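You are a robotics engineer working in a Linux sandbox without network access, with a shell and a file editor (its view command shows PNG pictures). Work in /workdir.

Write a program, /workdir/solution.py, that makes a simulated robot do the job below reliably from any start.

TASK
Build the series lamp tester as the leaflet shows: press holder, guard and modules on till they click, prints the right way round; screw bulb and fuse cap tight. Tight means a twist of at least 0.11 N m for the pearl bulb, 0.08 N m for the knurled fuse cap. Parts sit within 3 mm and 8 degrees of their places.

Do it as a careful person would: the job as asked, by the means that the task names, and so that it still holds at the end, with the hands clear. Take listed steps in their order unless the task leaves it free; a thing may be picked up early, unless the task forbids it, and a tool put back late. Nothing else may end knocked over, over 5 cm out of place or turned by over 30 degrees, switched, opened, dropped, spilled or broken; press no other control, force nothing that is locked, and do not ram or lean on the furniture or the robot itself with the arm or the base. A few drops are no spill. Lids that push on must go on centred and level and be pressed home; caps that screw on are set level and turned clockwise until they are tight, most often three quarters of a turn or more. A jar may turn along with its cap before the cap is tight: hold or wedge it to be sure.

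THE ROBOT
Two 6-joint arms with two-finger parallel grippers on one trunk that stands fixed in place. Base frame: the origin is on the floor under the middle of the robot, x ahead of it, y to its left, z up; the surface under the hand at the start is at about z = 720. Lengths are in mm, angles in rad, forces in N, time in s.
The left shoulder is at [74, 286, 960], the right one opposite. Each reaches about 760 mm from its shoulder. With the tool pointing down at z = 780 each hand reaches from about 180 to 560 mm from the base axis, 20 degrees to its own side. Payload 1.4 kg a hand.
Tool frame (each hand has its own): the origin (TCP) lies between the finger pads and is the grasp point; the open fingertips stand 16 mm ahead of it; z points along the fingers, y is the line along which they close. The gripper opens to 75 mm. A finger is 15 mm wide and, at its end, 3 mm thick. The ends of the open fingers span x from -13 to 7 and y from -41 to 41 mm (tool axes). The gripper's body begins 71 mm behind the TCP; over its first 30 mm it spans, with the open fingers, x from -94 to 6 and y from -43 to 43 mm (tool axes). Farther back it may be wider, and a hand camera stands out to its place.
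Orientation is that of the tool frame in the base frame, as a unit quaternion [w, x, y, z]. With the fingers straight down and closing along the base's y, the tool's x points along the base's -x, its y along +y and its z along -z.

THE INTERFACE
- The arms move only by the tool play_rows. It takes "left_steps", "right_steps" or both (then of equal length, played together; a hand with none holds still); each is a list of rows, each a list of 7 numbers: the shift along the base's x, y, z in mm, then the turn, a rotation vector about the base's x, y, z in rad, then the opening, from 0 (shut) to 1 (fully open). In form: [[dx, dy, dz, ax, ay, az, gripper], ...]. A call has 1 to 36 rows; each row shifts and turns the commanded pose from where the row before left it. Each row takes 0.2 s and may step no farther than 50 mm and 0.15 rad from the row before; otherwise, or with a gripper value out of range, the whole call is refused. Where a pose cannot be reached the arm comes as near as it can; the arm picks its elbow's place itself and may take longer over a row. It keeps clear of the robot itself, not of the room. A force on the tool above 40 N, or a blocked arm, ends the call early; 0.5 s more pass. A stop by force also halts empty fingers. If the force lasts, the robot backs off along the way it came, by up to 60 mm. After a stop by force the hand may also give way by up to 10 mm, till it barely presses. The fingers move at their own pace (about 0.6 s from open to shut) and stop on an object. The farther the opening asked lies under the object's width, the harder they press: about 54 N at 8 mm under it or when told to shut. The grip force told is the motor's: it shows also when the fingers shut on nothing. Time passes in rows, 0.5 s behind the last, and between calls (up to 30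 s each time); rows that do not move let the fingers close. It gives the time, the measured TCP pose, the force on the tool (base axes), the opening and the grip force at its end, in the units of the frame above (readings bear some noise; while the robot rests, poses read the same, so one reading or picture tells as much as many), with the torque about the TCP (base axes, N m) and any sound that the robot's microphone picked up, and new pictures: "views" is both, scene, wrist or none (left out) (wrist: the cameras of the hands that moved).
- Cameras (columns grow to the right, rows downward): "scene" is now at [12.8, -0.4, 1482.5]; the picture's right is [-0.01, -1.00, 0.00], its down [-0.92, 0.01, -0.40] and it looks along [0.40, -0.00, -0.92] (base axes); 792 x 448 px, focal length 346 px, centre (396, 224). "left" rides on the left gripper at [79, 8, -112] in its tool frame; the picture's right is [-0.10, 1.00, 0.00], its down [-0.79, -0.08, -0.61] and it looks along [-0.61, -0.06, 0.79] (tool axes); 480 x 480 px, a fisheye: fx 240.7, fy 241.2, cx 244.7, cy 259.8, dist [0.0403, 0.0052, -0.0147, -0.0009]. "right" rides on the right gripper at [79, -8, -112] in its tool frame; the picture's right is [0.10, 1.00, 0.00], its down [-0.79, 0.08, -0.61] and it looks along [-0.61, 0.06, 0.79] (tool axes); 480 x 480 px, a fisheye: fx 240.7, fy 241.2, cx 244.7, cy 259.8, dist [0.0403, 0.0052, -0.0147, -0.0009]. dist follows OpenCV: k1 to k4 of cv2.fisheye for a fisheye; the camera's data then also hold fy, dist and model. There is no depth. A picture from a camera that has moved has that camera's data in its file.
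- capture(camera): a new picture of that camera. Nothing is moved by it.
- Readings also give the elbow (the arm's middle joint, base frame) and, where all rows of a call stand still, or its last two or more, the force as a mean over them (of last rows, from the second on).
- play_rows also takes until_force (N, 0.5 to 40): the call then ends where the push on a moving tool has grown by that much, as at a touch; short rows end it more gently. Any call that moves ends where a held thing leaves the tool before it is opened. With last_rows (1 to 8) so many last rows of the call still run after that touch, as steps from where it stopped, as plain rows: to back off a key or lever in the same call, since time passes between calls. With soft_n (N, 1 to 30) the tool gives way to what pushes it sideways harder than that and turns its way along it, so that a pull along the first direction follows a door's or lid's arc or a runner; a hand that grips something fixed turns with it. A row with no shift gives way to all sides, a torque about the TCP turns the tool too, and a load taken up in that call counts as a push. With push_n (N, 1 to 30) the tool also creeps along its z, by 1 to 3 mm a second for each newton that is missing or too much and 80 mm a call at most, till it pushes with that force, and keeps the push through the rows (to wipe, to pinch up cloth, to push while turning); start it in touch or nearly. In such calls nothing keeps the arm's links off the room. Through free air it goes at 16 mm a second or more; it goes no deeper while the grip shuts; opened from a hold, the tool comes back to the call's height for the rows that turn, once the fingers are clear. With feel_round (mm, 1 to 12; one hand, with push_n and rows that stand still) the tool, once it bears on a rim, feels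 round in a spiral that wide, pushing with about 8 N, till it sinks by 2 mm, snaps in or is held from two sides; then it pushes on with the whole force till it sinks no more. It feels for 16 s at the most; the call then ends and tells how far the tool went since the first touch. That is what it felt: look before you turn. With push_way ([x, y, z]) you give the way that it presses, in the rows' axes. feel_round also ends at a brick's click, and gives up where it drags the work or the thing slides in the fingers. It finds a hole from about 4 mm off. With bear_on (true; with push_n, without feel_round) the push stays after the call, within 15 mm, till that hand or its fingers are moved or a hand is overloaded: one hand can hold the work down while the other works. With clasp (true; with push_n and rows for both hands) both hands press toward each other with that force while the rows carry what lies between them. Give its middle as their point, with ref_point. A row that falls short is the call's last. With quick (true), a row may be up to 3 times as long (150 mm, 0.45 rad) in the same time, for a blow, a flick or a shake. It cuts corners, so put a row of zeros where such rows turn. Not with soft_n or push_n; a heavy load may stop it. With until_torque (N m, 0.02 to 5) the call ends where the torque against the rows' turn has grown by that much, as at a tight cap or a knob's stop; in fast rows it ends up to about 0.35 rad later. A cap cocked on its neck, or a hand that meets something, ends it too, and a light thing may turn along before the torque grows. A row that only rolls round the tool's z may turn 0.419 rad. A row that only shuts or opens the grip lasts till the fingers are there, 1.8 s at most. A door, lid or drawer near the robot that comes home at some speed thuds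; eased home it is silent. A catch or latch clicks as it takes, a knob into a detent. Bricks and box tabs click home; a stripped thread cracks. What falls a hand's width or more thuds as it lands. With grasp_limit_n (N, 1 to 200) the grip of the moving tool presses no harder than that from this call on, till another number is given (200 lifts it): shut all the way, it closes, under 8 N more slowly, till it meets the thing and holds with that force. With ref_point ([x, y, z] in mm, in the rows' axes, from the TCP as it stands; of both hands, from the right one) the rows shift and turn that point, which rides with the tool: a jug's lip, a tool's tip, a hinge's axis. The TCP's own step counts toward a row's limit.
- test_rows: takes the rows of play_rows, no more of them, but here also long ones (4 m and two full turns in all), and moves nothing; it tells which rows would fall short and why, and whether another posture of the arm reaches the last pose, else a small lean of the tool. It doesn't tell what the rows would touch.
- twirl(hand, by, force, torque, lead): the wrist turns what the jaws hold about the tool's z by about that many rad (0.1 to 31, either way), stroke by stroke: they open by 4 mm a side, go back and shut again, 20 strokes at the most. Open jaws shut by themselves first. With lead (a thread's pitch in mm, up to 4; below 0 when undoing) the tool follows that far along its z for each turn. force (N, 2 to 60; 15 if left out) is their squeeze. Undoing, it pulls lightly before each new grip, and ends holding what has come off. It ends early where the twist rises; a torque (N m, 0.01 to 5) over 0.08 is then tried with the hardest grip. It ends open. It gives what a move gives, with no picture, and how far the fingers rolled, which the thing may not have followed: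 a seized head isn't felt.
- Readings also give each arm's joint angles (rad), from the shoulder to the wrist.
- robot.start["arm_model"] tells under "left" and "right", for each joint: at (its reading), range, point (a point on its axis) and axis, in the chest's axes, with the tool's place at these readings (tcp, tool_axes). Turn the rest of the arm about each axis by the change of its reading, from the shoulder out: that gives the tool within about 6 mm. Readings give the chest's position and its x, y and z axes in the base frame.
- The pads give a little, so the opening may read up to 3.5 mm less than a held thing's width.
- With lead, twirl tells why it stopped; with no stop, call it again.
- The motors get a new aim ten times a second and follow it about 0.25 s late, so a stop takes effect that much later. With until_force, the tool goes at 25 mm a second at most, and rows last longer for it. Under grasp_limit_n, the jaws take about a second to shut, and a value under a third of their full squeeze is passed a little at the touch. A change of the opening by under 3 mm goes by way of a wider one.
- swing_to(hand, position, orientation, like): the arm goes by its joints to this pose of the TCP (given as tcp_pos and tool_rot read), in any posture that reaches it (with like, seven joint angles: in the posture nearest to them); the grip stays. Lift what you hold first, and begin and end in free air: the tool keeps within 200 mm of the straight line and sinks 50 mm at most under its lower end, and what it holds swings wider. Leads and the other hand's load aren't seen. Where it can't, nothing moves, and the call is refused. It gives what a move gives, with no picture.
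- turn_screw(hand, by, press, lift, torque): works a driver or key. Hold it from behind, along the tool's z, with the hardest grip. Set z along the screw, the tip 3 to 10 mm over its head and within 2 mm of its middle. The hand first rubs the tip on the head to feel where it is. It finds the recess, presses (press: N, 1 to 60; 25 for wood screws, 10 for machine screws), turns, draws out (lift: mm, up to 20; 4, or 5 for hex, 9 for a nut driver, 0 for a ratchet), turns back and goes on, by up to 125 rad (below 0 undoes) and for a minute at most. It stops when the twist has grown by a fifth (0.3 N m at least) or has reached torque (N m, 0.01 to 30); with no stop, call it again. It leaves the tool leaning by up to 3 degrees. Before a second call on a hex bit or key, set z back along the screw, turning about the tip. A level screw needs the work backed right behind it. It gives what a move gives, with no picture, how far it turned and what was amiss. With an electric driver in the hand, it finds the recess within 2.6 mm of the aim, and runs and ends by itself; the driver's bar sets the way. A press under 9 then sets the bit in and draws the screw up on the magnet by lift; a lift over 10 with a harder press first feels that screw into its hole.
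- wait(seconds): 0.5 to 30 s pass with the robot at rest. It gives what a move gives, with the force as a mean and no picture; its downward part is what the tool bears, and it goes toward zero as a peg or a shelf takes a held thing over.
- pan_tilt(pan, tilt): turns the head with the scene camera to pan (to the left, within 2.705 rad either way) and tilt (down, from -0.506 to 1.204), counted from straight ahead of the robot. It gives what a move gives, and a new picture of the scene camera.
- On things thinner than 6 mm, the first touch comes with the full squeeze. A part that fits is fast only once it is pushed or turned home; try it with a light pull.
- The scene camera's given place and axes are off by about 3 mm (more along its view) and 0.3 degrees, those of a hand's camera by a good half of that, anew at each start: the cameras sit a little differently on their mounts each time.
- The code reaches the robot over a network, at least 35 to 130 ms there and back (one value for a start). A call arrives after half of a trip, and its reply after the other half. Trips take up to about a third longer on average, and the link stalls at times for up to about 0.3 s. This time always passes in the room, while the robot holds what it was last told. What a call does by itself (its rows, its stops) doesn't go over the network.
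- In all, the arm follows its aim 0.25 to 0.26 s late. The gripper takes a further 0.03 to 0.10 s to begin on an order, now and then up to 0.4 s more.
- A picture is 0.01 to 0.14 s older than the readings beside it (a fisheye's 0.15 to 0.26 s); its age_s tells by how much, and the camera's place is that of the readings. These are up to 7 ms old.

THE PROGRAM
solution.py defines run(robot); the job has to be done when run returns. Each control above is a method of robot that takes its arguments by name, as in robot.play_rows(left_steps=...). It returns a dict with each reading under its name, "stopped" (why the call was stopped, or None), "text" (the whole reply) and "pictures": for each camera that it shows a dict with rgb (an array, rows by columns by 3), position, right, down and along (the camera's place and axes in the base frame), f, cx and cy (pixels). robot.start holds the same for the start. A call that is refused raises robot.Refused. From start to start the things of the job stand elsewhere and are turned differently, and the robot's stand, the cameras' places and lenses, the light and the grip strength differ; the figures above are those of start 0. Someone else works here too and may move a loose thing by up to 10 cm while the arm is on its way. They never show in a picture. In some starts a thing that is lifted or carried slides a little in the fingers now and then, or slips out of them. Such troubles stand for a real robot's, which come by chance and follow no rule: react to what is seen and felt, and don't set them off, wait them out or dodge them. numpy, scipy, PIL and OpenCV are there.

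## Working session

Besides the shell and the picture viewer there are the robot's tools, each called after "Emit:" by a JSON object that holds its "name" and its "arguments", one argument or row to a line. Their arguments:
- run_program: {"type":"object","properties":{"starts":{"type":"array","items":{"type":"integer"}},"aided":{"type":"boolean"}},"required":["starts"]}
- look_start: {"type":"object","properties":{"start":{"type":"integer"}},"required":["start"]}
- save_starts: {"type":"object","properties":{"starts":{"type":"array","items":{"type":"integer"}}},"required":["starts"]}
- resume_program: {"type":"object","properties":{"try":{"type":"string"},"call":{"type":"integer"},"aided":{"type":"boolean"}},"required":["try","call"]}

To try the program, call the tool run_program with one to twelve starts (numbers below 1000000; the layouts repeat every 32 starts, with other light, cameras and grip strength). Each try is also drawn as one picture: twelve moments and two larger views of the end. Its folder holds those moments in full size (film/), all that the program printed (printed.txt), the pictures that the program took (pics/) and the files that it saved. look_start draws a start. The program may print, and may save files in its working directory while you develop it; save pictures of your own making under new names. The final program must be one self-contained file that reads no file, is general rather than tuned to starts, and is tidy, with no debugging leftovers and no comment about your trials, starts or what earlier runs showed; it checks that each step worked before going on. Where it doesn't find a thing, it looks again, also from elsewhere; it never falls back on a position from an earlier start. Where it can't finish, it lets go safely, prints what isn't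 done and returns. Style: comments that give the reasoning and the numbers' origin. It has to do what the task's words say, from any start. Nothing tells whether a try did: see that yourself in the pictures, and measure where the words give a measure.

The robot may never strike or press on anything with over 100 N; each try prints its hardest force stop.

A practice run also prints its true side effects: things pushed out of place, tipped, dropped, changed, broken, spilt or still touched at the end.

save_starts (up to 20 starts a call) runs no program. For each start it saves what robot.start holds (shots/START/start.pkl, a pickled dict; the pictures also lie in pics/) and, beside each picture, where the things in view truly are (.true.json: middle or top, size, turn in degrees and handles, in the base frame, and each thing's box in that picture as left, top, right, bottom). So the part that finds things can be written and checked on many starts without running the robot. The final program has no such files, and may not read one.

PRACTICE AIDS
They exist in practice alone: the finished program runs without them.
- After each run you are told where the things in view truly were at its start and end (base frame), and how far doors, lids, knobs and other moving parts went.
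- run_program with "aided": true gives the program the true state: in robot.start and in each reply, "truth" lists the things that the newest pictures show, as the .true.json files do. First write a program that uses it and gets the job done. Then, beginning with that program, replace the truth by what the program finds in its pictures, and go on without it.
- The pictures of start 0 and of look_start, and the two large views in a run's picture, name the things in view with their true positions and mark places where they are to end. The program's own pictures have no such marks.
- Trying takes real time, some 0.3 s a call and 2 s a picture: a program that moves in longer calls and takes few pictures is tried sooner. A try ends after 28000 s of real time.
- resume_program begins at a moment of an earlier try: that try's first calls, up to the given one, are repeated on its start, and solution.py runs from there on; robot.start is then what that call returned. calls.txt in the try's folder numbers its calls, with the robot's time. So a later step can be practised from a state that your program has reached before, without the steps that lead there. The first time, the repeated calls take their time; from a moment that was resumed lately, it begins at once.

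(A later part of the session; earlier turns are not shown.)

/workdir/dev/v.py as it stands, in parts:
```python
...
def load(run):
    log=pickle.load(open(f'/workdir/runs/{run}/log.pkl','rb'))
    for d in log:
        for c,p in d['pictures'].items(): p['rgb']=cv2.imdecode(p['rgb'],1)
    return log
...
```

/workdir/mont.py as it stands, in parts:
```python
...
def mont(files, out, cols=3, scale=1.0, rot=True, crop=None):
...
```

```bash
cd /workdir; cat dev/core.py dev/parts.py
```

```text
from k import *
from see import *
import pickle,time
TABLE=720.;PANEL=770.
LAG=np.array([4,13,9.5,8.5,8,7])/1000
LO=np.array([-2.4,-1.5,-1.2,-3.0,-1.45,-1.98]);HI=np.array([2.4,2.0,1.4,-0.07,1.45,1.98])
def tool(p,yaw=0,tilt=0): return pose(p,Rz(yaw)@Ry(-tilt)@DOWN)
def up(T,dz): return pose(T[:3,3]+[0,0,dz],T[:3,:3])
def gap(A,B): return np.r_[A[:3,3]-B[:3,3],rotvec(A[:3,:3]@B[:3,:3].T)]
def yaw_of(T): return np.arctan2(T[1,0],T[0,0])
HOLES={'lamp':((35,),(12,68,0)),'volts':((31,45),(30,-22,0)),'mains':((28,22),(-33,2,0)),'out':((24,45),(-33,-66,0))}
def case_shape(skip=()):
    return Shape(marks=[(s,c,DARK) for k,(s,c) in HOLES.items() if k not in skip],solids=[((130,230),(0,0),-10,0,ANY,'t')],step=3)
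class Rig:
    def __init__(s):
        s.x=np.zeros(21); s.P=np.zeros((21,21))
        for h,i in (('left',0),('right',9)):
            H=np.eye(6)/.045**2
            for p in ([400,0,800],[400,300,800],[280,200,950]):
                J=jac(h,ik(h,tool(np.array(p)*[1,1 if h=='left' else -1,1],0,.3)))[:3]; H+=J.T@J/7.**2
            s.P[i:i+6,i:i+6]=np.linalg.inv(H); s.P[i+6:i+9,i+6:i+9]=np.eye(3)*1.6**2
        s.P[18:,18:]=np.diag([30,30,.1])**2
    def offset(s,h,x=None): return (s.x if x is None else x)[:6] if h=='left' else (s.x if x is None else x)[9:15]
    def mount(s,h,x=None):
        x=s.x if x is None else x
        return mount(h)@pose(x[6:9] if h=='left' else x[15:18])
    def case(s,x=None):
        x=s.x if x is None else x
        return pose([x[18],x[19],PANEL],Rz(x[20]))
    def camera(s,h,q,x=None): return fk(h,q+s.offset(h,x))@s.mount(h,x)
    def learn(s,h,q,seen,cov):
        f=lambda x:gap(s.camera(h,q,x)@seen,s.case(x))
        J=jac(h,q); R=cov+np.diag([.7,.7,.7,.002,.002,.004])**2
        x=s.x
        for _ in range(3):
            r=f(x); H=np.stack([(f(x+1e-4*e)-r)/1e-4 for e in np.eye(21)],1)
            K=s.P@H.T@np.linalg.inv(H@s.P@H.T+R); x=s.x+K@(-r-H@(s.x-x))
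        s.x=x; s.P=s.P-K@H@s.P
class Arm:
    def __init__(s,job,h):
        s.job=job;s.h=h;s.cmd=T_read(h,job.r);s.opening=75.;s.unsure=np.zeros(6,bool)
    @property
    def q(s): return ik(s.h,T_read(s.h,s.job.r))
    @property
    def T(s): return fk(s.h,s.q+s.job.rig.offset(s.h))
    @property
    def width(s): return s.job.r[s.h+'_grip_width']
    def joints(s,T):
        q=ik(s.h,T)
        return None if q is None else q-s.job.rig.offset(s.h)
    def can(s,T,m=0.):
        q=s.joints(T); return q is not None and bool(np.all(q>LO+m) and np.all(q<HI-m))
    def play(s,poses,still=1,look=False,tag='',**kw):
        rows=[];g=float(np.clip(s.opening/75,0,1))
        for T in poses: rows.append([*map(float,gap(T,s.cmd)),g]); s.cmd=T
        rows+=[[0.]*6+[g]]*still
        return s.job.call('play_rows',tag,s.h,**{s.h+'_steps':rows},views='wrist' if look else 'none',**kw)
    def go(s,T,look=False,pace=1.,still=1,tag='',free=True,**kw):
        q0,q1=s.q,s.joints(T); A,B=fk(s.h,q0),fk(s.h,q1); g=gap(B,A)
        n=int(np.ceil(max(np.linalg.norm(g[:3])/30,np.linalg.norm(g[3:])/.10,np.abs(q1-q0).max()/.12,.1)/pace))
        lead=ik(s.h,s.cmd)-q0; last=q0; poses=[]
        for t in np.arange(1,n+1)/n:
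            q=q0+t*(q1-q0); L=ik(s.h,pose(A[:3,3]+t*g[:3],fk(s.h,q)[:3,:3]))
            if L is not None and np.all(L>LO) and np.all(L<HI): q=L
            d=q-last; last=q; w=np.clip(abs(d)/.003,0,1); lead=lead*(1-w)+w*LAG*np.sign(d)
            poses.append(fk(s.h,q+lead))
        while len(poses)>30: s.play(poses[:30],0); poses=poses[30:]
        r=s.play(poses,still,look,tag,**kw)
        if r['stopped']: s.lost()
        elif free:
            q=s.q; act=ik(s.h,s.cmd)-q; m=(abs(q-q0)>.012)&(abs(lead)>.9*LAG)
            s.cmd=fk(s.h,q+act+np.where(m,np.where(s.unsure,1,.4)*(lead-act),0)); s.unsure=s.unsure&~m
        return r
    def lost(s): s.cmd=fk(s.h,s.q); s.unsure=np.ones(6,bool)
    def grip(s,w,look=False,still=2,**kw):
        s.opening=w; return s.play([],still,look,'grip',**kw)
    def view(s):
        r=s.job.r
        if s.h not in r['pictures']: r=s.job.call('capture','cap',s.h,camera=s.h)
        M=s.job.rig.mount(s.h); v=View(r['pictures'][s.h],s.T@M,M,s.width); v.q=s.q; return v
class Job:
    def __init__(s,robot):
        s.robot=robot;s.r=robot.start;s.rig=Rig();s.log=[];s.t0=time.time()
        s.arms={h:Arm(s,h) for h in BASE}; s.truth={t['name']:t for t in s.r.get('truth') or []}
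    def call(s,fn,tag,h,**kw):
        r=getattr(s.robot,fn)(**kw); s.r={**s.r,**r}; s.r['pictures']=r.get('pictures') or {}
        for t in r.get('truth') or []: s.truth[t['name']]=t
        d={k:v for k,v in s.r.items() if k not in('pictures','arm_model')}; d.update(tag=tag,hand=h,cmd=s.arms[h].cmd,wall=time.time()-s.t0,rig=s.rig.x.copy(),fn=fn,kw=kw)
        d['pictures']={c:dict(p,rgb=cv2.imencode('.png',p['rgb'])[1]) for c,p in s.r['pictures'].items()}
        s.log.append(d)
        extra=[l for l in r['text'].split('\n') if not l.startswith(('time_s','left','right','chest','head','stops so far'))]
        if r.get('stopped') or extra: print(f'   [{len(s.log)} {tag}]',r.get('stopped'),extra)
        return s.r
    def save(s): pickle.dump(s.log,open('log.pkl','wb'))
    def see_case(s,arm,skip=(),first=False):
        v=arm.view(); T=s.rig.case(); sh=case_shape(skip)
        if first:
            best=None
            for dx in (-14,0,14):
              for dy in (-14,0,14):
                A,i=fit(v,sh,T,[30,30,8,.06,.06,.06],(10,7,5,3,2),start=[dx,dy,0,0,0,0])
                if best is None or i['score']>best[1]['score']: best=A,i
            A,i=best
        else: A,i=fit(v,sh,T,[5,5,5,.03,.03,.03],(8,5,3,2,2))
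        if i['score']>.7: s.rig.learn(arm.h,v.q,inv(v.C)@A,i['cov'][:6,:6])
        print('case',round(i['score'],2),i['n'],gap(A,T)[:3].round(1),np.degrees(gap(A,T)[3:]).round(1))
        return A
def least(arm,p,yaw=0,t0=0,dz=0):
    for t in np.arange(t0,0.9,0.03):
        if arm.can(tool(p,yaw,t),.02) and arm.can(up(tool(p,yaw,t),dz),.02): return tool(p,yaw,t)
from see import *
O=(0,0); BRASS=np.array([0,-.3,-.7])
SH={
'voltmeter':Shape(solids=[((36,50),O,22,32.4,DARK,'tbs'),((29.4,43.9),O,0,22,DARK,'bs')],marks=[((25,45.6),(1.9,0,34),LIGHT)]),
'switch module':Shape(solids=[((32,26),O,22,30.4,DARK,'tbs'),((26.2,20.9),O,0,22,DARK,'bs')],marks=[((21.7,16.3),(-.4,0,33.7),GREEN)]),
'outlet module':Shape(solids=[((28.6,49.4),O,22.4,30.4,ANY,'tbs'),((22.2,44),O,0,22,DARK,'bs')],marks=[((6.3,7.1),(0,8.3,30.6),DARK),((6.3,7.1),(0,-8.3,30.6),DARK)]),
'beige fuse':Shape(solids=[((6,),O,0,32,ANY,'tbs')],step=1),
'knurled fuse cap':Shape(solids=[((21.6,),O,5.1,20,DARK,'bs'),((19.5,),O,20,21.5,DARK,'t'),((16.4,),O,0,5.1,DARK,'bs')],step=1.5),
'lamp holder':Shape(solids=[((40,),O,31,58,ANY,'ts'),((48.6,),O,23.4,31,ANY,'ts'),((57.6,),O,18.2,23.4,ANY,'tb'),((34,),O,0,18,ANY,'bs')],marks=[((27.7,),(0,0,58),BRASS)]),
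'pearl bulb':Shape(balls=[(44,52,ANY)],solids=[((26.5,),O,1.7,20,ANY,'bs'),((33,),O,27,40,ANY,'')]),
'bulb guard':Shape(marks=[((15.7,),(0,0,101),RED)],solids=[((54.6,),O,75.8,88.7,RED,'tbs'),((54.6,),O,42.9,51,RED,'bs'),((54.6,),O,0,10,RED,'bs')]),
}
def moved(s,d):
    d=np.array(d,float)
    return Shape([(a,np.array(c)+d[:2],z0+d[2],z1+d[2],t,w) for a,c,z0,z1,t,w in s.solids if z1+d[2]>.5],[(a,np.array(c)+d,t) for a,c,t in s.marks],[],3)
SEAT={'voltmeter':(30,-22,-22),'switch module':(-33,2,-22),'outlet module':(-33,-66,-22),'beige fuse':(35,-90,-15),'knurled fuse cap':(35,-90,3),'lamp holder':(12,68,-18),'pearl bulb':(12,68,20),'bulb guard':(12,68,5)}
HOLE={'voltmeter':(31,45),'switch module':(28,22),'outlet module':(24,45),'lamp holder':(35,)}
def case_with(done):
    s=Shape([((130,230),O,-10,0,ANY,'t'),((11,),(35,-90),2,8,DARK,'ts' if 'knurled fuse cap' not in done else '')],[(a,SEAT[n][:2]+(0,),DARK) for n,a in HOLE.items() if n not in done],[],3)
    for n in done:
        if n in HOLE:
            m=moved(SH[n],SEAT[n]); s.solids+=m.solids; s.marks+=m.marks
    return s
def hide(view,shape,T):
    import copy
    v=copy.copy(view); v.free=view.free.copy(); m=np.zeros_like(v.free)
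    for size,c,z0,z1,*_ in list(shape.solids)+[((d,),O,z-d/2,z+d/2) for d,z,_ in shape.balls]:
        P=outline(np.array(size)+(1 if len(size)>1 else 0),2)[0]+[c[0],c[1],0]
        cv2.fillConvexPoly(m,cv2.convexHull(np.round(v.project(carry(T,np.vstack([P+Z*z0,P+Z*z1])))).astype(np.int32)),1)
    v.free&=1-cv2.dilate(m,np.ones((7,7),np.uint8)); return v
```

```bash
cd /workdir; cat dev/exp.py dev/exp2.py; cat solution.py; cat dev/v.py dev/a10.py; cat mont.py
```

```text
from core import *
from parts import *
np.set_printoptions(linewidth=200,suppress=True,precision=1)
def tpose(t): return pose(t['centre'][:2]+[t['foot_top_z'][0]],Rz(np.radians(t['yaw']+90)))
def fmt(g): return f"{g[:3].round(1)} {np.degrees(g[3:]).round(1)}"
def best(v,sh,T,sig,axes=None,d=4,reaches=(7,5,3,2,2)):
    return max((fit(v,sh,T,sig,reaches,axes,start=s+[0,0,0]) for s in ([0,0,0],[d,0,0],[-d,0,0],[0,d,0],[0,-d,0])),key=lambda a:a[1]['score'])
def calibrate(j,hands=('left','right')):
    L,R=j.arms['left'],j.arms['right']
    c=np.array(j.truth['tester case']['centre']); j.rig.x[18:20]=c[:2]; j.rig.P[18:,18:]=np.diag([1,1,.005])**2; c[2]=0
    if 'left' in hands:
        L.go(least(L,c+[-60,120,900],-.3),True,tag='case'); j.see_case(L,first=True)
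        L.go(least(L,c+[-30,70,860],-1.1,.1),True,tag='case'); j.see_case(L)
    L.go(tool([300,400,930]))
    if 'right' in hands:
        R.go(least(R,c+[-60,-40,900]),True,tag='case'); j.see_case(R,first=True)
        R.go(least(R,c+[-30,-70,860],1.2),True,tag='case'); j.see_case(R)
    else: R.go(tool([300,-400,930]))
def pick(j,arm,n,depth,w,tilt,yaw=None,limit=200):
    t=j.truth[n]; P=tpose(t)
    if yaw is None: yaw=yaw_of(P)
    p=P[:3,3]+[0,0,t['size'][2]-depth]
    G=tool(p,yaw,tilt); arm.opening=min(75,w+26)
    arm.go(least(arm,[p[0],p[1],max(870,p[2]+70)],yaw,tilt))
    sh=SH[n] if 'beige' not in n else Shape(solids=[((6,),O,14,32,ANY,'ts')],step=1)
    arm.go(up(G,35+max(0,depth)),True,tag=n); v=arm.view()
    Q,i=best(v,sh,P,[4,4,1.5,.005,.005,.03]); print(n,round(i['score'],2),i['n'],fmt(gap(Q,P)))
    G=Q@inv(P)@G
    arm.go(G,pace=.5,tag=n+' at'); print(' at',fmt(gap(arm.T,G)))
    H=inv(arm.T)@Q
    arm.grip(0,grasp_limit_n=limit); print(' width',arm.width)
    arm.go(up(G,30),pace=.5)
    arm.go(least(arm,[p[0],p[1],max(870,p[2]+90)],yaw,tilt),True,tag=n+' held'); v=arm.view()
    A,i=best(v,SH[n],arm.T@H,[3,2,2,.015,.05,.015],arm.T[:3,:3],2); print(' held',round(i['score'],2),i['n'],fmt(gap(inv(arm.T)@A,H)))
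    return inv(arm.T)@A
def measure(j,arm,n,H,done):
    v=arm.view()
    A,i=fit(v,SH[n],arm.T@H,[1,1,1,.01,.02,.01],(4,3,2,2),arm.T[:3,:3])
    C,k=fit(hide(v,SH[n],A),case_with(done),j.rig.case(),[3,3,3,.015,.015,.015],(6,4,3,2,2))
    rel=inv(C)@A; rel[:2,3]-=SEAT[n][:2]
    print(f'   rel {fmt(gap(rel,np.eye(4)))} scores {i["score"]:.2f}/{i["n"]} {k["score"]:.2f}/{k["n"]} dH {fmt(gap(inv(arm.T)@A,H))} dC {fmt(gap(C,j.rig.case()))} F',j.r[arm.h+'_wrist_force'])
    return inv(arm.T)@A,C,rel
def target(n,C,H,z,yaw=0): return C@pose([*SEAT[n][:2],z],Rz(yaw))@inv(H)
from exp import *
KP=np.array([80,80,80,10,10,10.])
HALF=np.array([4,14,5.5,5.5,6,5])/1000
def note(r): return [l for l in r['text'].split('\n') if not l.startswith(('time_s','left','right','chest','head'))]
def land(arm,T,look=False,tag='land'):
    q=arm.joints(T)
    if np.linalg.norm(gap(T,arm.T)[:3])>12 or np.linalg.norm(gap(T,arm.T)[3:])>.04: arm.go(T,still=0)
    pat=[1.5,1.5,-1.3,-1.3,1.1,1.1,-.9,-.9,.7,.7,0]
    r=arm.play([fk(arm.h,q+a*np.maximum(HALF,.007)*[.7,1,-1,1,1,1]) for a in pat],1,look,tag)
    if r['stopped']: arm.lost()
    else: arm.cmd=fk(arm.h,q+(1 if arm.unsure.any() else .5)*(arm.q-q)); arm.unsure[:]=False
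def J_(arm,q=None):
    J=jac(arm.h,arm.q if q is None else q); J[:3]/=1000; return J
def load_q(arm,q,F): return J_(arm,q).T@np.r_[F,0,0,0][:6]/KP
def push(arm,F,n=4,look=False,tag='push',q=None,**kw):
    q0=ik(arm.h,arm.cmd); q=arm.q if q is None else q; q1=q+load_q(arm,q,F)
    r=arm.play([fk(arm.h,q0+t*(q1-q0)) for t in np.arange(1,n+1)/n],2,look,tag,**kw)
    if r['stopped']: arm.lost()
    return r
def st(j,arm,n,tag=''):
    t=j.truth[n]; c=j.truth['tester case']; r=j.r; h=arm.h
    print(f"  {tag} t={r['time_s']} tcp {r[h+'_tcp_pos']} F {r.get(h+'_wrist_force')} M {r[h+'_ft_torque']} w {arm.width} | {n[:6]} {np.subtract(t['centre'],c['centre'])[:2]} z {t['centre'][2]} {t['foot_top_z']} yaw {t['yaw']} tilt {t['tilt']} case {c['centre'][:2]} {c['yaw']}")
def tpick(j,arm,n,tip,w,tilt,yaw=None,limit=200):
    "tip: height of the fingertips above the part's foot"
    for _ in range(3):
        P=tpose(j.truth[n]); y=yaw_of(P) if yaw is None else yaw
        G=tool(P[:3,3]+[0,0,tip+16*np.cos(tilt)]-Rz(y)@[(8*np.sin(tilt)),0,0],y,tilt); arm.opening=min(75,w+24); p=G[:3,3]
        arm.go(least(arm,[p[0],p[1],max(880,p[2]+70)],y,tilt))
        arm.go(up(G,20+max(15,j.truth[n]['size'][2]-tip)),True,tag=n+' standing')
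        if np.linalg.norm(tpose(j.truth[n])[:3,3]-P[:3,3])<2: break
    sh=SH[n] if 'beige' not in n else Shape(solids=[((6,),O,14,32,ANY,'ts')],step=1)
    Q,i=best(arm.view(),sh,P,[4,4,1.,.005,.005,.01]); print(n,round(i['score'],2),i['n'],fmt(gap(Q,P)))
    G=Q@inv(P)@G
    arm.go(G,pace=.5,tag=n+' at'); print(' at',fmt(gap(arm.T,G)))
    if np.linalg.norm(gap(arm.T,G)[:3])>1.5: land(arm,G,tag=n+' at'); print(' at',fmt(gap(arm.T,G)))
    H=inv(arm.T)@Q
    arm.grip(0,grasp_limit_n=limit); print(' width',arm.width)
    arm.go(up(G,30),pace=.5)
    arm.go(least(arm,[p[0],p[1],max(880,p[2]+60)],y,tilt),True,tag=n+' held')
    return H
def tinsert(j,arm,n,H,xy,z,yaw=0,deep=9):
    "z: foot height at the mouth"
    C=j.rig.case(); T=C@pose([*xy,z-770],Rz(yaw))@inv(H)
    arm.go(least(arm,up(T,40)[:3,3],yaw_of(T@pose([0,0,0],DOWN)),0) if 0 else up(T,40)); land(arm,up(T,8),True,'hover')
    for k in range(14):
        t=j.truth[n]; c=j.truth['tester case']; st(j,arm,n,'hover')
        e=np.r_[np.add(c['centre'][:2],xy)-t['centre'][:2],z-t['foot_top_z'][0]]
        T=pose(arm.T[:3,3]+e,T[:3,:3])
        land(arm,up(T,3),True,'near'); st(j,arm,n,'near')
        t=j.truth[n]; e=np.r_[np.add(c['centre'][:2],xy)-t['centre'][:2],z-t['foot_top_z'][0]]
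        if np.abs(e[:2]).max()>(2.1 if 'bulb' in n else 1.1): continue
        T=pose(arm.T[:3,3]+e,T[:3,:3])
        arm.go(up(T,-deep),True,pace=.3,tag='down',free=False); st(j,arm,n,'down')
        if j.truth[n]['foot_top_z'][0]<z-min(4,deep-5): return T
        arm.go(up(T,6),True,pace=.5,tag='hover',free=False)
    raise Exception('no insertion')
def click(j,arm,n,forces=(6,12,18,24,30,35)):
    for f in forces:
        r=push(arm,[0,0,-f],look=True); st(j,arm,n,f'push{f}')
        if 'snap' in r['text']: break
    push(arm,[0,0,0],look=True); st(j,arm,n,'relaxed')
    push(arm,[0,0,6],look=True); st(j,arm,n,'pull')
    push(arm,[0,0,0])
def release(j,arm,n,w):
    arm.grip(min(75,w+14)); arm.go(up(arm.T,45),True,pace=.5,tag=n+' off'); st(j,arm,n,'off')
def screw(j,arm,n,w,H,limit,strokes=24,span=1.6,steps=6):
    ax=(arm.T@H)[:3,3].copy(); T0=arm.T; h=arm.h
    def about(T,a): return pose(ax)@pose([0,0,0],Rz(a))@pose(-ax)@T
    def arc(a0,a1,dz=0,still=1,look=False,tag='arc',rate=.13):
        m=int(np.ceil(abs(a1-a0)/rate))+1; qs=np.array([arm.joints(up(about(T0,a),dz)) for a in np.linspace(a0,a1,m+1)])
        r=arm.play([fk(h,q+HALF*np.clip(d/.004,-1,1)) for q,d in zip(qs[1:],np.diff(qs,axis=0))],still,look,tag)
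        if r['stopped']: arm.lost()
    a0=0; stalls=0
    for s in range(strokes):
        arm.grip(w+12,still=1); arc(a0,span/2); arm.grip(0,still=1,grasp_limit_n=limit); y0=j.truth[n]['yaw']
        A=np.linspace(span/2,-span/2,steps+1); out=[]
        for a,b in zip(A,A[1:]):
            arc(a,b,-2,3,b==A[-1],'turn'); out.append(f"{1000*yaw_of(arm.T@inv(about(T0,b))):.0f}/{j.r[h+'_ft_torque'][2]}")
        a0=A[-1]; dy=(y0-j.truth[n]['yaw'])%360
        t=j.truth[n]; print(f'stroke {s} limit {limit} grip {j.r[h+"_grip_force"]} turned {dy} z {t["foot_top_z"]} tcp {j.r[h+"_tcp_pos"]} case {j.truth["tester case"]["centre"][:2]} {j.truth["tester case"]["yaw"]}',*out)
        T0=up(T0,-(3.6 if 'bulb' in n else 1.5)*dy/360)
        if dy<60:
            limit=limit*1.5
            if limit>90: break
import sys; sys.path.insert(0,'/workdir/dev')
from exp2 import *
def run(robot):
    j=Job(robot)
    try: work(j)
    finally: j.save()
def work(j):
    L,R=j.arms['left'],j.arms['right']
    L.go(tool([300,400,950])); R.go(tool([300,-400,950]))
    for arm,s in ((R,-1),(L,1)):
        for x,y,yaw,t in ((370,390,.4,0),(550,350,0,.3),(540,110,-.3,.3),(370,90,0,0)):
            arm.go(tool([x,y*s,930],yaw*s,t),True,tag='survey')
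        arm.go(tool([300,400*s,950]))
from k import *
import pickle,sys
sys.path.insert(0,'/workdir')
from mont import mont
np.set_printoptions(linewidth=200,suppress=True,precision=2)
def load(run):
    log=pickle.load(open(f'/workdir/runs/{run}/log.pkl','rb'))
    for d in log:
        for c,p in d['pictures'].items(): p['rgb']=cv2.imdecode(p['rgb'],1)
    return log
def camT(p):
    R=np.array([p['right'],p['down'],p['along']]).T
    u,_,v=np.linalg.svd(R); return pose(p['position'],u@v)
def proj(p,C,P):
    X=(np.asarray(P,float)-C[:3,3])@C[:3,:3]
    r=np.hypot(X[...,0],X[...,1])+1e-9; th=np.arctan2(r,X[...,2]); k=p['dist']; t2=th*th
    d=th*(1+t2*(k[0]+t2*(k[1]+t2*(k[2]+t2*k[3]))))/r
    return np.stack([p['cx']+p['f']*d*X[...,0],p['cy']+p['fy']*d*X[...,1]],-1)
def rays(p,uv):
    uv=np.asarray(uv,float); x=(uv[...,0]-p['cx'])/p['f']; y=(uv[...,1]-p['cy'])/p['fy']; d=np.hypot(x,y)+1e-9; th=d.copy(); k=p['dist']
    for _ in range(8):
        t2=th*th; th=d/(1+t2*(k[0]+t2*(k[1]+t2*(k[2]+t2*k[3]))))
    return np.stack([np.sin(th)*x/d,np.sin(th)*y/d,np.cos(th)],-1)
def rect(p,C,c,hx,hy,s,yaw=0):
    "top view about c; x up, y left"
    X,Y=np.meshgrid(np.arange(hx,-hx,-1/s),np.arange(hy,-hy,-1/s),indexing='ij')
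    P=np.stack([X,Y,0*X],-1)@Rz(yaw).T+c
    m=proj(p,C,P).astype(np.float32)
    return cv2.remap(p['rgb'],m[...,0],m[...,1],cv2.INTER_CUBIC)
def truth(log,n):
    for d in log:
        for t in d.get('truth') or []:
            if t['name']==n: return t
from v import *
import core, see
from see import *
def lview(d,h=None):
    h=h or d['hand']; rig=core.Rig.__new__(core.Rig); rig.x=d['rig']; q=ik(h,T_read(h,d)); M=rig.mount(h)
    v=View(d['pictures'][h],rig.camera(h,q),M,d[h+'_grip_width']); v.q=q; v.rig=rig; return v
def Ttrue(d,h):
    rig=core.Rig.__new__(core.Rig); rig.x=d['rig']; return fk(h,ik(h,T_read(h,d))+rig.offset(h))
def crop(v,P,r,size=400,g=.65):
    u=v.project(P); m=np.stack(np.meshgrid(np.linspace(-r,r,size)+u[0],np.linspace(-r,r,size)+u[1]),-1)
    return (255*(v.at(v.lens['rgb'],m,cv2.INTER_CUBIC)[...,::-1]/255.)**g).astype(np.uint8)
if __name__=='__main__':
  log=load('007_start1'); ims=[];held=[]
  for k,d in enumerate(log):
    if d['tag'].endswith('side') and log[k-1]['tag'].endswith('side'):
        o='left' if d['hand']=='right' else 'right'; v=lview(d); T=Ttrue(d,o)
        big=o=='left'
        ims.append(crop(v,T[:3,3]-[0,0,25 if big else 12],65 if big else 42))
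    if d['tag'].endswith('held'):
        v=lview(d); held.append(crop(v,Ttrue(d,d['hand'])[:3,3]-[0,0,15],85 if d['hand']=='left' else 60))
  mont(ims,'/workdir/v/a.png',4,1); mont(held,'/workdir/v/b.png',4,.9)
import sys, cv2, numpy as np
def mont(files, out, cols=3, scale=1.0, rot=True, crop=None):
    ims=[]
    for f in files:
        im=cv2.imread(f) if isinstance(f,str) else f
        if crop: im=im[crop[1]:crop[3],crop[0]:crop[2]]
        if rot: im=im[::-1,::-1]
        im=cv2.resize(im,None,fx=scale,fy=scale,interpolation=cv2.INTER_CUBIC if scale>1 else cv2.INTER_AREA)
        im=np.ascontiguousarray(im)
        if isinstance(f,str): cv2.putText(im,f.split('/')[-1][:-4],(3,14),0,0.5,(0,255,255),1)
        ims.append(im)
    H=max(i.shape[0] for i in ims); W=max(i.shape[1] for i in ims)
    ims=[cv2.copyMakeBorder(i,0,H-i.shape[0],0,W-i.shape[1],0) for i in ims]
    while len(ims)%cols: ims.append(np.zeros_like(ims[0]))
    cv2.imwrite(out,np.vstack([np.hstack(ims[i:i+cols]) for i in range(0,len(ims),cols)]))
if __name__=='__main__':
    mont(sys.argv[4:],sys.argv[1],int(sys.argv[2]),float(sys.argv[3]))
```

```bash
cd /workdir; cat lay.py; python3 lay.py | grep -v cam; ls shots/0 shots/0/pics; python3 -c "
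import json
d=json.load(open('shots/0/pics/000_scene.true.json'))
print(json.dumps(d)[:3000])"
```

```text
import pickle, json, numpy as np
for i in range(32):
    d=pickle.load(open(f'shots/{i}/start.pkl','rb'))
    p=d['pictures']['scene']
    T={}
    for c in ('scene','left','right'):
        for t in json.load(open(f'shots/{i}/pics/000_{c}.true.json'))['things']: T[t['name']]=t
    print(i,'cam',p['position'].round(0),p['f'],p['rgb'].shape[:2],d.get('head pan, tilt'),'L',d['left_tcp_pos'],'R',d['right_tcp_pos'], 'chest',d['chest position'], d['pictures']['left']['f'])
    print('   ','; '.join(f"{n.split()[-1] if 'module' not in n else n.split()[0]} {[int(v) for v in t['centre']]} {int(t['yaw'])}" + (f" tilt{t['tilt']}" if t['tilt'] else '') for n,t in sorted(T.items())))
    guard [508, 363, 794] -97; cap [437, -143, 731] 81; holder [423, 413, 773] -97; outlet [478, -294, 751] -93; bulb [459, 196, 757] -4; switch [572, -214, 754] -93; case [515, 0, 750] -90; voltmeter [668, -50, 737] 41
    fuse [409, -284, 739] -84; guard [454, 290, 794] -82; cap [322, -188, 731] -133; holder [359, 316, 773] -82; pad [409, 283, 732] -82; module [473, -328, 728] -84; outlet [432, -372, 751] -84; bulb [464, 106, 757] -117; switch [512, -278, 754] -84; case [465, -100, 750] -90; voltmeter [526, -357, 753] -84
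    fuse [379, -138, 739] -84; guard [465, 416, 794] -70; cap [336, -44, 731] -116; holder [367, 423, 773] -70; pad [423, 401, 732] -70; module [442, -181, 728] -84; outlet [402, -226, 751] -84; bulb [354, 233, 757] -175; switch [482, -131, 754] -84; case [465, 50, 750] -90; voltmeter [496, -210, 753] -84
    fuse [403, -174, 739] -105; guard [510, 407, 794] -72; cap [346, -97, 731] 41; holder [412, 418, 773] -72; pad [467, 393, 732] -72; leaflet [760, -81, 853] -98; module [447, -237, 728] -105; outlet [393, -264, 751] -105; bulb [343, 219, 757] 132; switch [502, -205, 754] -105; case [465, 0, 750] -90; voltmeter [486, -284, 753] -105
    guard [522, 313, 794] -95; cap [594, -85, 731] -177; holder [436, 362, 773] -95; pad [477, 318, 732] -95; module [443, -241, 728] -102; outlet [391, -271, 751] -102; bulb [312, 295, 757] -99; switch [496, -206, 754] -102; case [465, 0, 750] -90; voltmeter [485, -285, 753] -102
    fuse [408, -221, 739] -103; guard [528, 262, 794] -104; cap [371, 26, 731] 44; holder [450, 323, 773] -104; pad [484, 273, 732] -104; module [454, -283, 728] -103; outlet [401, -312, 751] -103; bulb [574, 77, 757] 100; switch [508, -248, 754] -103; case [465, -50, 750] -90; voltmeter [495, -328, 753] -103
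    fuse [432, -196, 739] -89; guard [549, 361, 794] -93; cap [401, -95, 731] -90; holder [461, 406, 773] -93; pad [504, 363, 732] -93; module [491, -245, 728] -89; outlet [447, -286, 751] -89; bulb [399, 236, 757] -93; switch [535, -199, 754] -89; case [515, 0, 750] -90; voltmeter [542, -279, 753] -89
    fuse [462, -200, 739] -90; guard [582, 418, 794] -76; cap [379, -203, 731] 167; holder [486, 435, 773] -76; pad [539, 407, 732] -76; module [520, -250, 728] -90; outlet [475, -290, 751] -90; bulb [598, 177, 757] -56; switch [565, -205, 754] -90; case [515, 0, 750] -90; voltmeter [402, -128, 737] 109
    fuse [389, -323, 739] -89; guard [421, 203, 794] -123; cap [597, -237, 731] 70; holder [368, 286, 773] -123; pad [383, 228, 732] -123; module [448, -372, 728] -89; outlet [404, -413, 751] -89; bulb [609, 58, 757] 90; switch [492, -326, 754] -89; case [465, -150, 750] -90; voltmeter [331, -242, 737] 177
    guard [561, 174, 794] -78; cap [465, -342, 731] -28; holder [464, 194, 773] -78; pad [517, 165, 732] -78; outlet [565, -472, 751] -100; bulb [382, -142, 757] 79; switch [669, -404, 754] -100; case [615, -200, 750] -90; voltmeter [659, -484, 753] -100
    fuse [456, -209, 739] -88; guard [576, 312, 794] -82; cap [377, 24, 731] 35; holder [481, 339, 773] -82; pad [531, 306, 732] -82; module [516, -257, 728] -88; outlet [368, -263, 735] -44; bulb [383, 297, 757] -27; switch [559, -211, 754] -88; case [515, 0, 750] -90; voltmeter [567, -291, 753] -88
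    guard [621, 345, 794] -91; cap [458, 55, 731] -134; holder [531, 386, 773] -91; pad [576, 345, 732] -91; outlet [510, -270, 751] -90; bulb [424, 352, 757] -167; case [565, 0, 750] -90; voltmeter [414, -238, 737] 18
    fuse [399, -226, 739] -89; guard [526, 258, 794] -92; cap [354, -128, 731] 70; holder [437, 300, 773] -92; pad [481, 259, 732] -92; module [458, -275, 728] -89; outlet [414, -315, 751] -89; bulb [336, 219, 757] 41; switch [502, -229, 754] -89; case [465, -50, 750] -90; voltmeter [508, -309, 753] -89
    guard [574, 242, 794] -73; cap [378, -248, 731] -19; holder [477, 253, 773] -73; pad [531, 228, 732] -73; module [524, -331, 728] -96; outlet [475, -367, 751] -96; bulb [645, -47, 757] -175; switch [573, -291, 754] -96; voltmeter [643, -130, 737] 93
    fuse [385, -183, 739] -93; guard [411, 393, 794] -94; cap [578, 36, 731] 86; holder [324, 439, 773] -94; pad [366, 396, 732] -94; module [440, -236, 728] -93; outlet [393, -273, 751] -93; bulb [340, 210, 757] 160; switch [487, -193, 754] -93; case [465, 0, 750] -90; voltmeter [327, -81, 737] 69
    guard [621, 329, 794] -93; cap [455, 43, 731] -94; holder [533, 374, 773] -93; pad [576, 332, 732] -93; outlet [524, -334, 751] -104; bulb [428, 290, 757] 12; switch [632, -273, 754] -104; case [565, -50, 750] -90; voltmeter [439, -119, 737] 48
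    fuse [400, -309, 739] -90; guard [491, 301, 794] -98; cap [586, -130, 731] 109; holder [407, 353, 773] -98; pad [446, 307, 732] -98; module [458, -359, 728] -90; outlet [318, -323, 735] -35; bulb [608, 84, 757] 116; switch [503, -314, 754] -90; case [465, -100, 750] -90; voltmeter [508, -394, 753] -90
    fuse [393, -192, 739] -81; guard [497, 388, 794] -93; holder [409, 433, 773] -93; pad [452, 391, 732] -93; module [458, -232, 728] -81; outlet [420, -279, 751] -81; bulb [486, 229, 757] -139; switch [495, -180, 754] -81; case [465, 0, 750] -90; voltmeter [513, -259, 753] -81
    fuse [462, -200, 739] -90; guard [549, 384, 794] -107; cap [394, -180, 731] -34; holder [475, 449, 773] -107; pad [506, 398, 732] -107; module [520, -250, 728] -90; outlet [475, -290, 751] -90; bulb [486, 248, 757] -3; switch [565, -205, 754] -90; case [515, 0, 750] -90; voltmeter [396, -44, 737] -137
    fuse [439, -134, 739] -112; guard [503, 426, 794] -84; cap [570, 98, 731] 36; holder [410, 457, 773] -84; pad [458, 421, 732] -84; leaflet [770, 63, 853] -83; module [475, -202, 728] -112; outlet [418, -222, 751] -112; bulb [436, 284, 757] -120; switch [533, -177, 754] -112; case [465, 50, 750] -90; voltmeter [317, -114, 737] 81
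    fuse [407, -197, 739] -89; guard [492, 393, 794] -81; cap [324, -157, 731] -142; holder [397, 418, 773] -81; pad [448, 386, 732] -81; module [465, -246, 728] -89; outlet [421, -287, 751] -89; bulb [545, 162, 757] 112; switch [510, -201, 754] -89; case [465, 0, 750] -90; voltmeter [573, -71, 737] 137
    fuse [389, -119, 739] -97; guard [433, 465, 794] -63; cap [369, 123, 731] 10; holder [335, 460, 773] -63; pad [393, 445, 732] -63; module [440, -175, 728] -97; outlet [391, -209, 751] -97; bulb [453, 274, 757] -115; switch [490, -136, 754] -97; case [465, 50, 750] -90; voltmeter [620, -6, 737] -63
    fuse [403, -154, 739] -78; guard [433, 410, 794] -114; cap [571, 1, 731] 46; holder [367, 484, 773] -114; pad [392, 429, 732] -114; module [470, -191, 728] -78; outlet [324, -224, 735] -107; bulb [358, 235, 757] -150; switch [504, -138, 754] -78; voltmeter [526, -215, 753] -78
    fuse [416, -216, 739] -90; guard [518, 340, 794] -106; cap [335, -206, 731] -62; holder [443, 404, 773] -106; pad [475, 353, 732] -106; module [474, -266, 728] -90; outlet [429, -306, 751] -90; bulb [486, 123, 757] -4; switch [519, -221, 754] -90; case [465, -50, 750] -90; voltmeter [524, -301, 753] -90
    guard [463, 397, 794] -76; cap [348, -38, 731] -37; holder [366, 414, 773] -76; pad [419, 386, 732] -76; leaflet [710, 92, 853] -97; module [470, -228, 728] -92; outlet [318, -248, 735] 2; bulb [256, 192, 757] -115; switch [517, -185, 754] -92; case [465, 0, 750] -90; voltmeter [329, -108, 737] 54
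    guard [435, 226, 794] -92; cap [465, -268, 747] -87; holder [346, 268, 773] -92; pad [390, 227, 732] -92; module [478, -302, 728] -87; outlet [435, -344, 751] -87; bulb [580, 131, 757] 51; switch [521, -256, 754] -87; case [465, -50, 750] -90; voltmeter [335, -171, 737] -155
    fuse [392, -151, 739] -99; guard [522, 439, 794] -60; cap [580, -25, 731] 159; holder [424, 429, 773] -60; pad [483, 417, 732] -60; module [441, -209, 728] -99; outlet [391, -242, 751] -99; bulb [612, 85, 757] -68; switch [493, -172, 754] -99; case [465, 50, 750] -90; voltmeter [485, -252, 753] -99
    fuse [464, -280, 739] -96; guard [486, 251, 794] -106; cap [664, -136, 731] 113; holder [411, 315, 773] -106; pad [443, 264, 732] -106; module [516, -336, 728] -96; outlet [467, -371, 751] -96; bulb [645, -11, 757] 63; switch [566, -296, 754] -96; voltmeter [367, -241, 737] 5
    guard [545, 349, 794] -94; cap [401, -145, 731] 35; holder [458, 396, 773] -94; module [520, -250, 728] -90; outlet [475, -290, 751] -90; bulb [483, 157, 757] 172; switch [565, -205, 754] -90; case [515, 0, 750] -90; voltmeter [570, -285, 753] -90
    fuse [453, -249, 739] -86; guard [470, 339, 794] -97; cap [621, -47, 731] 134; holder [385, 389, 773] -97; pad [425, 344, 732] -97; module [514, -296, 728] -86; outlet [471, -338, 751] -86; bulb [629, 103, 757] 79; switch [556, -248, 754] -86; case [515, -50, 750] -90; voltmeter [566, -327, 753] -86
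    fuse [418, -234, 739] -92; guard [522, 316, 794] -123; cap [349, -208, 731] 21; holder [469, 399, 773] -123; pad [485, 341, 732] -123; module [475, -286, 728] -92; outlet [429, -325, 751] -92; bulb [500, 121, 757] -31; switch [521, -243, 754] -92; case [465, -50, 750] -90; voltmeter [610, -44, 737] -174
    guard [445, 421, 794] -81; cap [357, -40, 731] 7; holder [350, 446, 773] -81; pad [400, 414, 732] -81; module [478, -211, 728] -105; outlet [424, -238, 751] -105; bulb [563, 248, 757] -165; switch [533, -179, 754] -105; case [465, 50, 750] -90; voltmeter [517, -258, 753] -105
shots/0:
pics
start.pkl

shots/0/pics:
000_left.json
000_left.png
000_left.true.json
000_right.json
000_right.png
000_right.true.json
000_scene.json
000_scene.png
000_scene.true.json
{"time_s": 0.0, "things": [{"name": "voltmeter", "centre": [668.0, -50.0, 737.0], "size": [50.0, 36.0, 34.0], "yaw": 41.0, "tilt": 0, "foot_top_z": [720.0, 754.0], "box": [404, 99, 426, 122]}, {"name": "switch module", "centre": [572.0, -214.0, 754.0], "size": [26.0, 32.0, 35.0], "yaw": -93.0, "tilt": 0, "foot_top_z": [736.0, 771.0], "box": [474, 128, 486, 144]}, {"name": "outlet module", "centre": [478.0, -294.0, 751.0], "size": [50.0, 29.0, 31.0], "yaw": -93.0, "tilt": 0, "foot_top_z": [736.0, 767.0], "box": [505, 159, 528, 175]}, {"name": "knurled fuse cap", "centre": [437.0, -143.0, 731.0], "size": [22.0, 22.0, 22.0], "yaw": 81.0, "tilt": 0, "foot_top_z": [720.0, 741.0], "box": [450, 181, 459, 192]}, {"name": "lamp holder", "centre": [423.0, 413.0, 773.0], "size": [58.0, 58.0, 58.0], "yaw": -97.0, "tilt": 0, "foot_top_z": [744.0, 802.0], "box": [207, 170, 236, 197]}, {"name": "pearl bulb", "centre": [459.0, 196.0, 757.0], "size": [44.0, 44.0, 74.0], "yaw": -4.0, "tilt": 0, "foot_top_z": [720.0, 794.0], "box":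 [305, 161, 318, 184]}, {"name": "bulb guard", "centre": [508.0, 363.0, 794.0], "size": [56.0, 53.0, 101.0], "yaw": -97.0, "tilt": 0, "foot_top_z": [744.0, 845.0], "box": [231, 136, 264, 169]}, {"name": "tester case", "centre": [515.0, 0.0, 750.0], "size": [230.0, 130.0, 60.0], "yaw": -90.0, "tilt": 0, "foot_top_z": [720.0, 780.0], "box": [351, 130, 445, 183]}]}
```

View /workdir/start0/pics/000_scene.png

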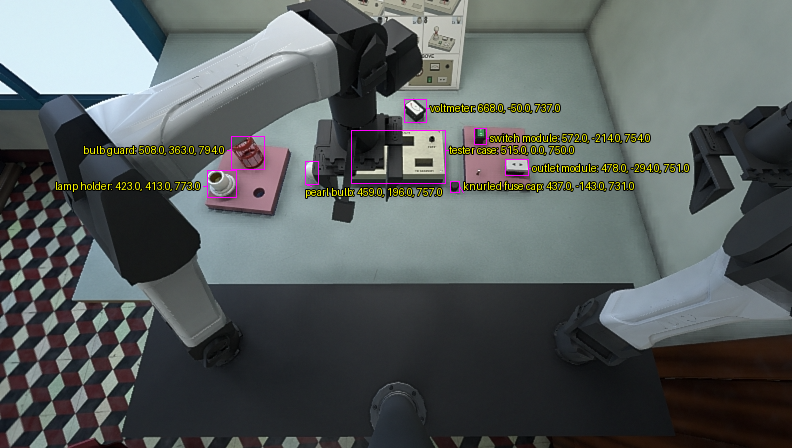

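```bash
cd /workdir/dev; cat > b1.py <<'E'
from a10 import *
import sys
for run in sys.argv[1:]:
    log=load(run); ims=[]
    for d in log:
        if d['tag']=='survey' and d['hand'] in d['pictures']:
            ims.append(d['pictures'][d['hand']]['rgb'][...,::-1])
    mont(ims,f'/workdir/v/a.png',4,1)
E
python3 b1.py 013_start14; cp ../v/a.png ../v/b.png; python3 b1.py 013_start27
```

```text
(no output)
```

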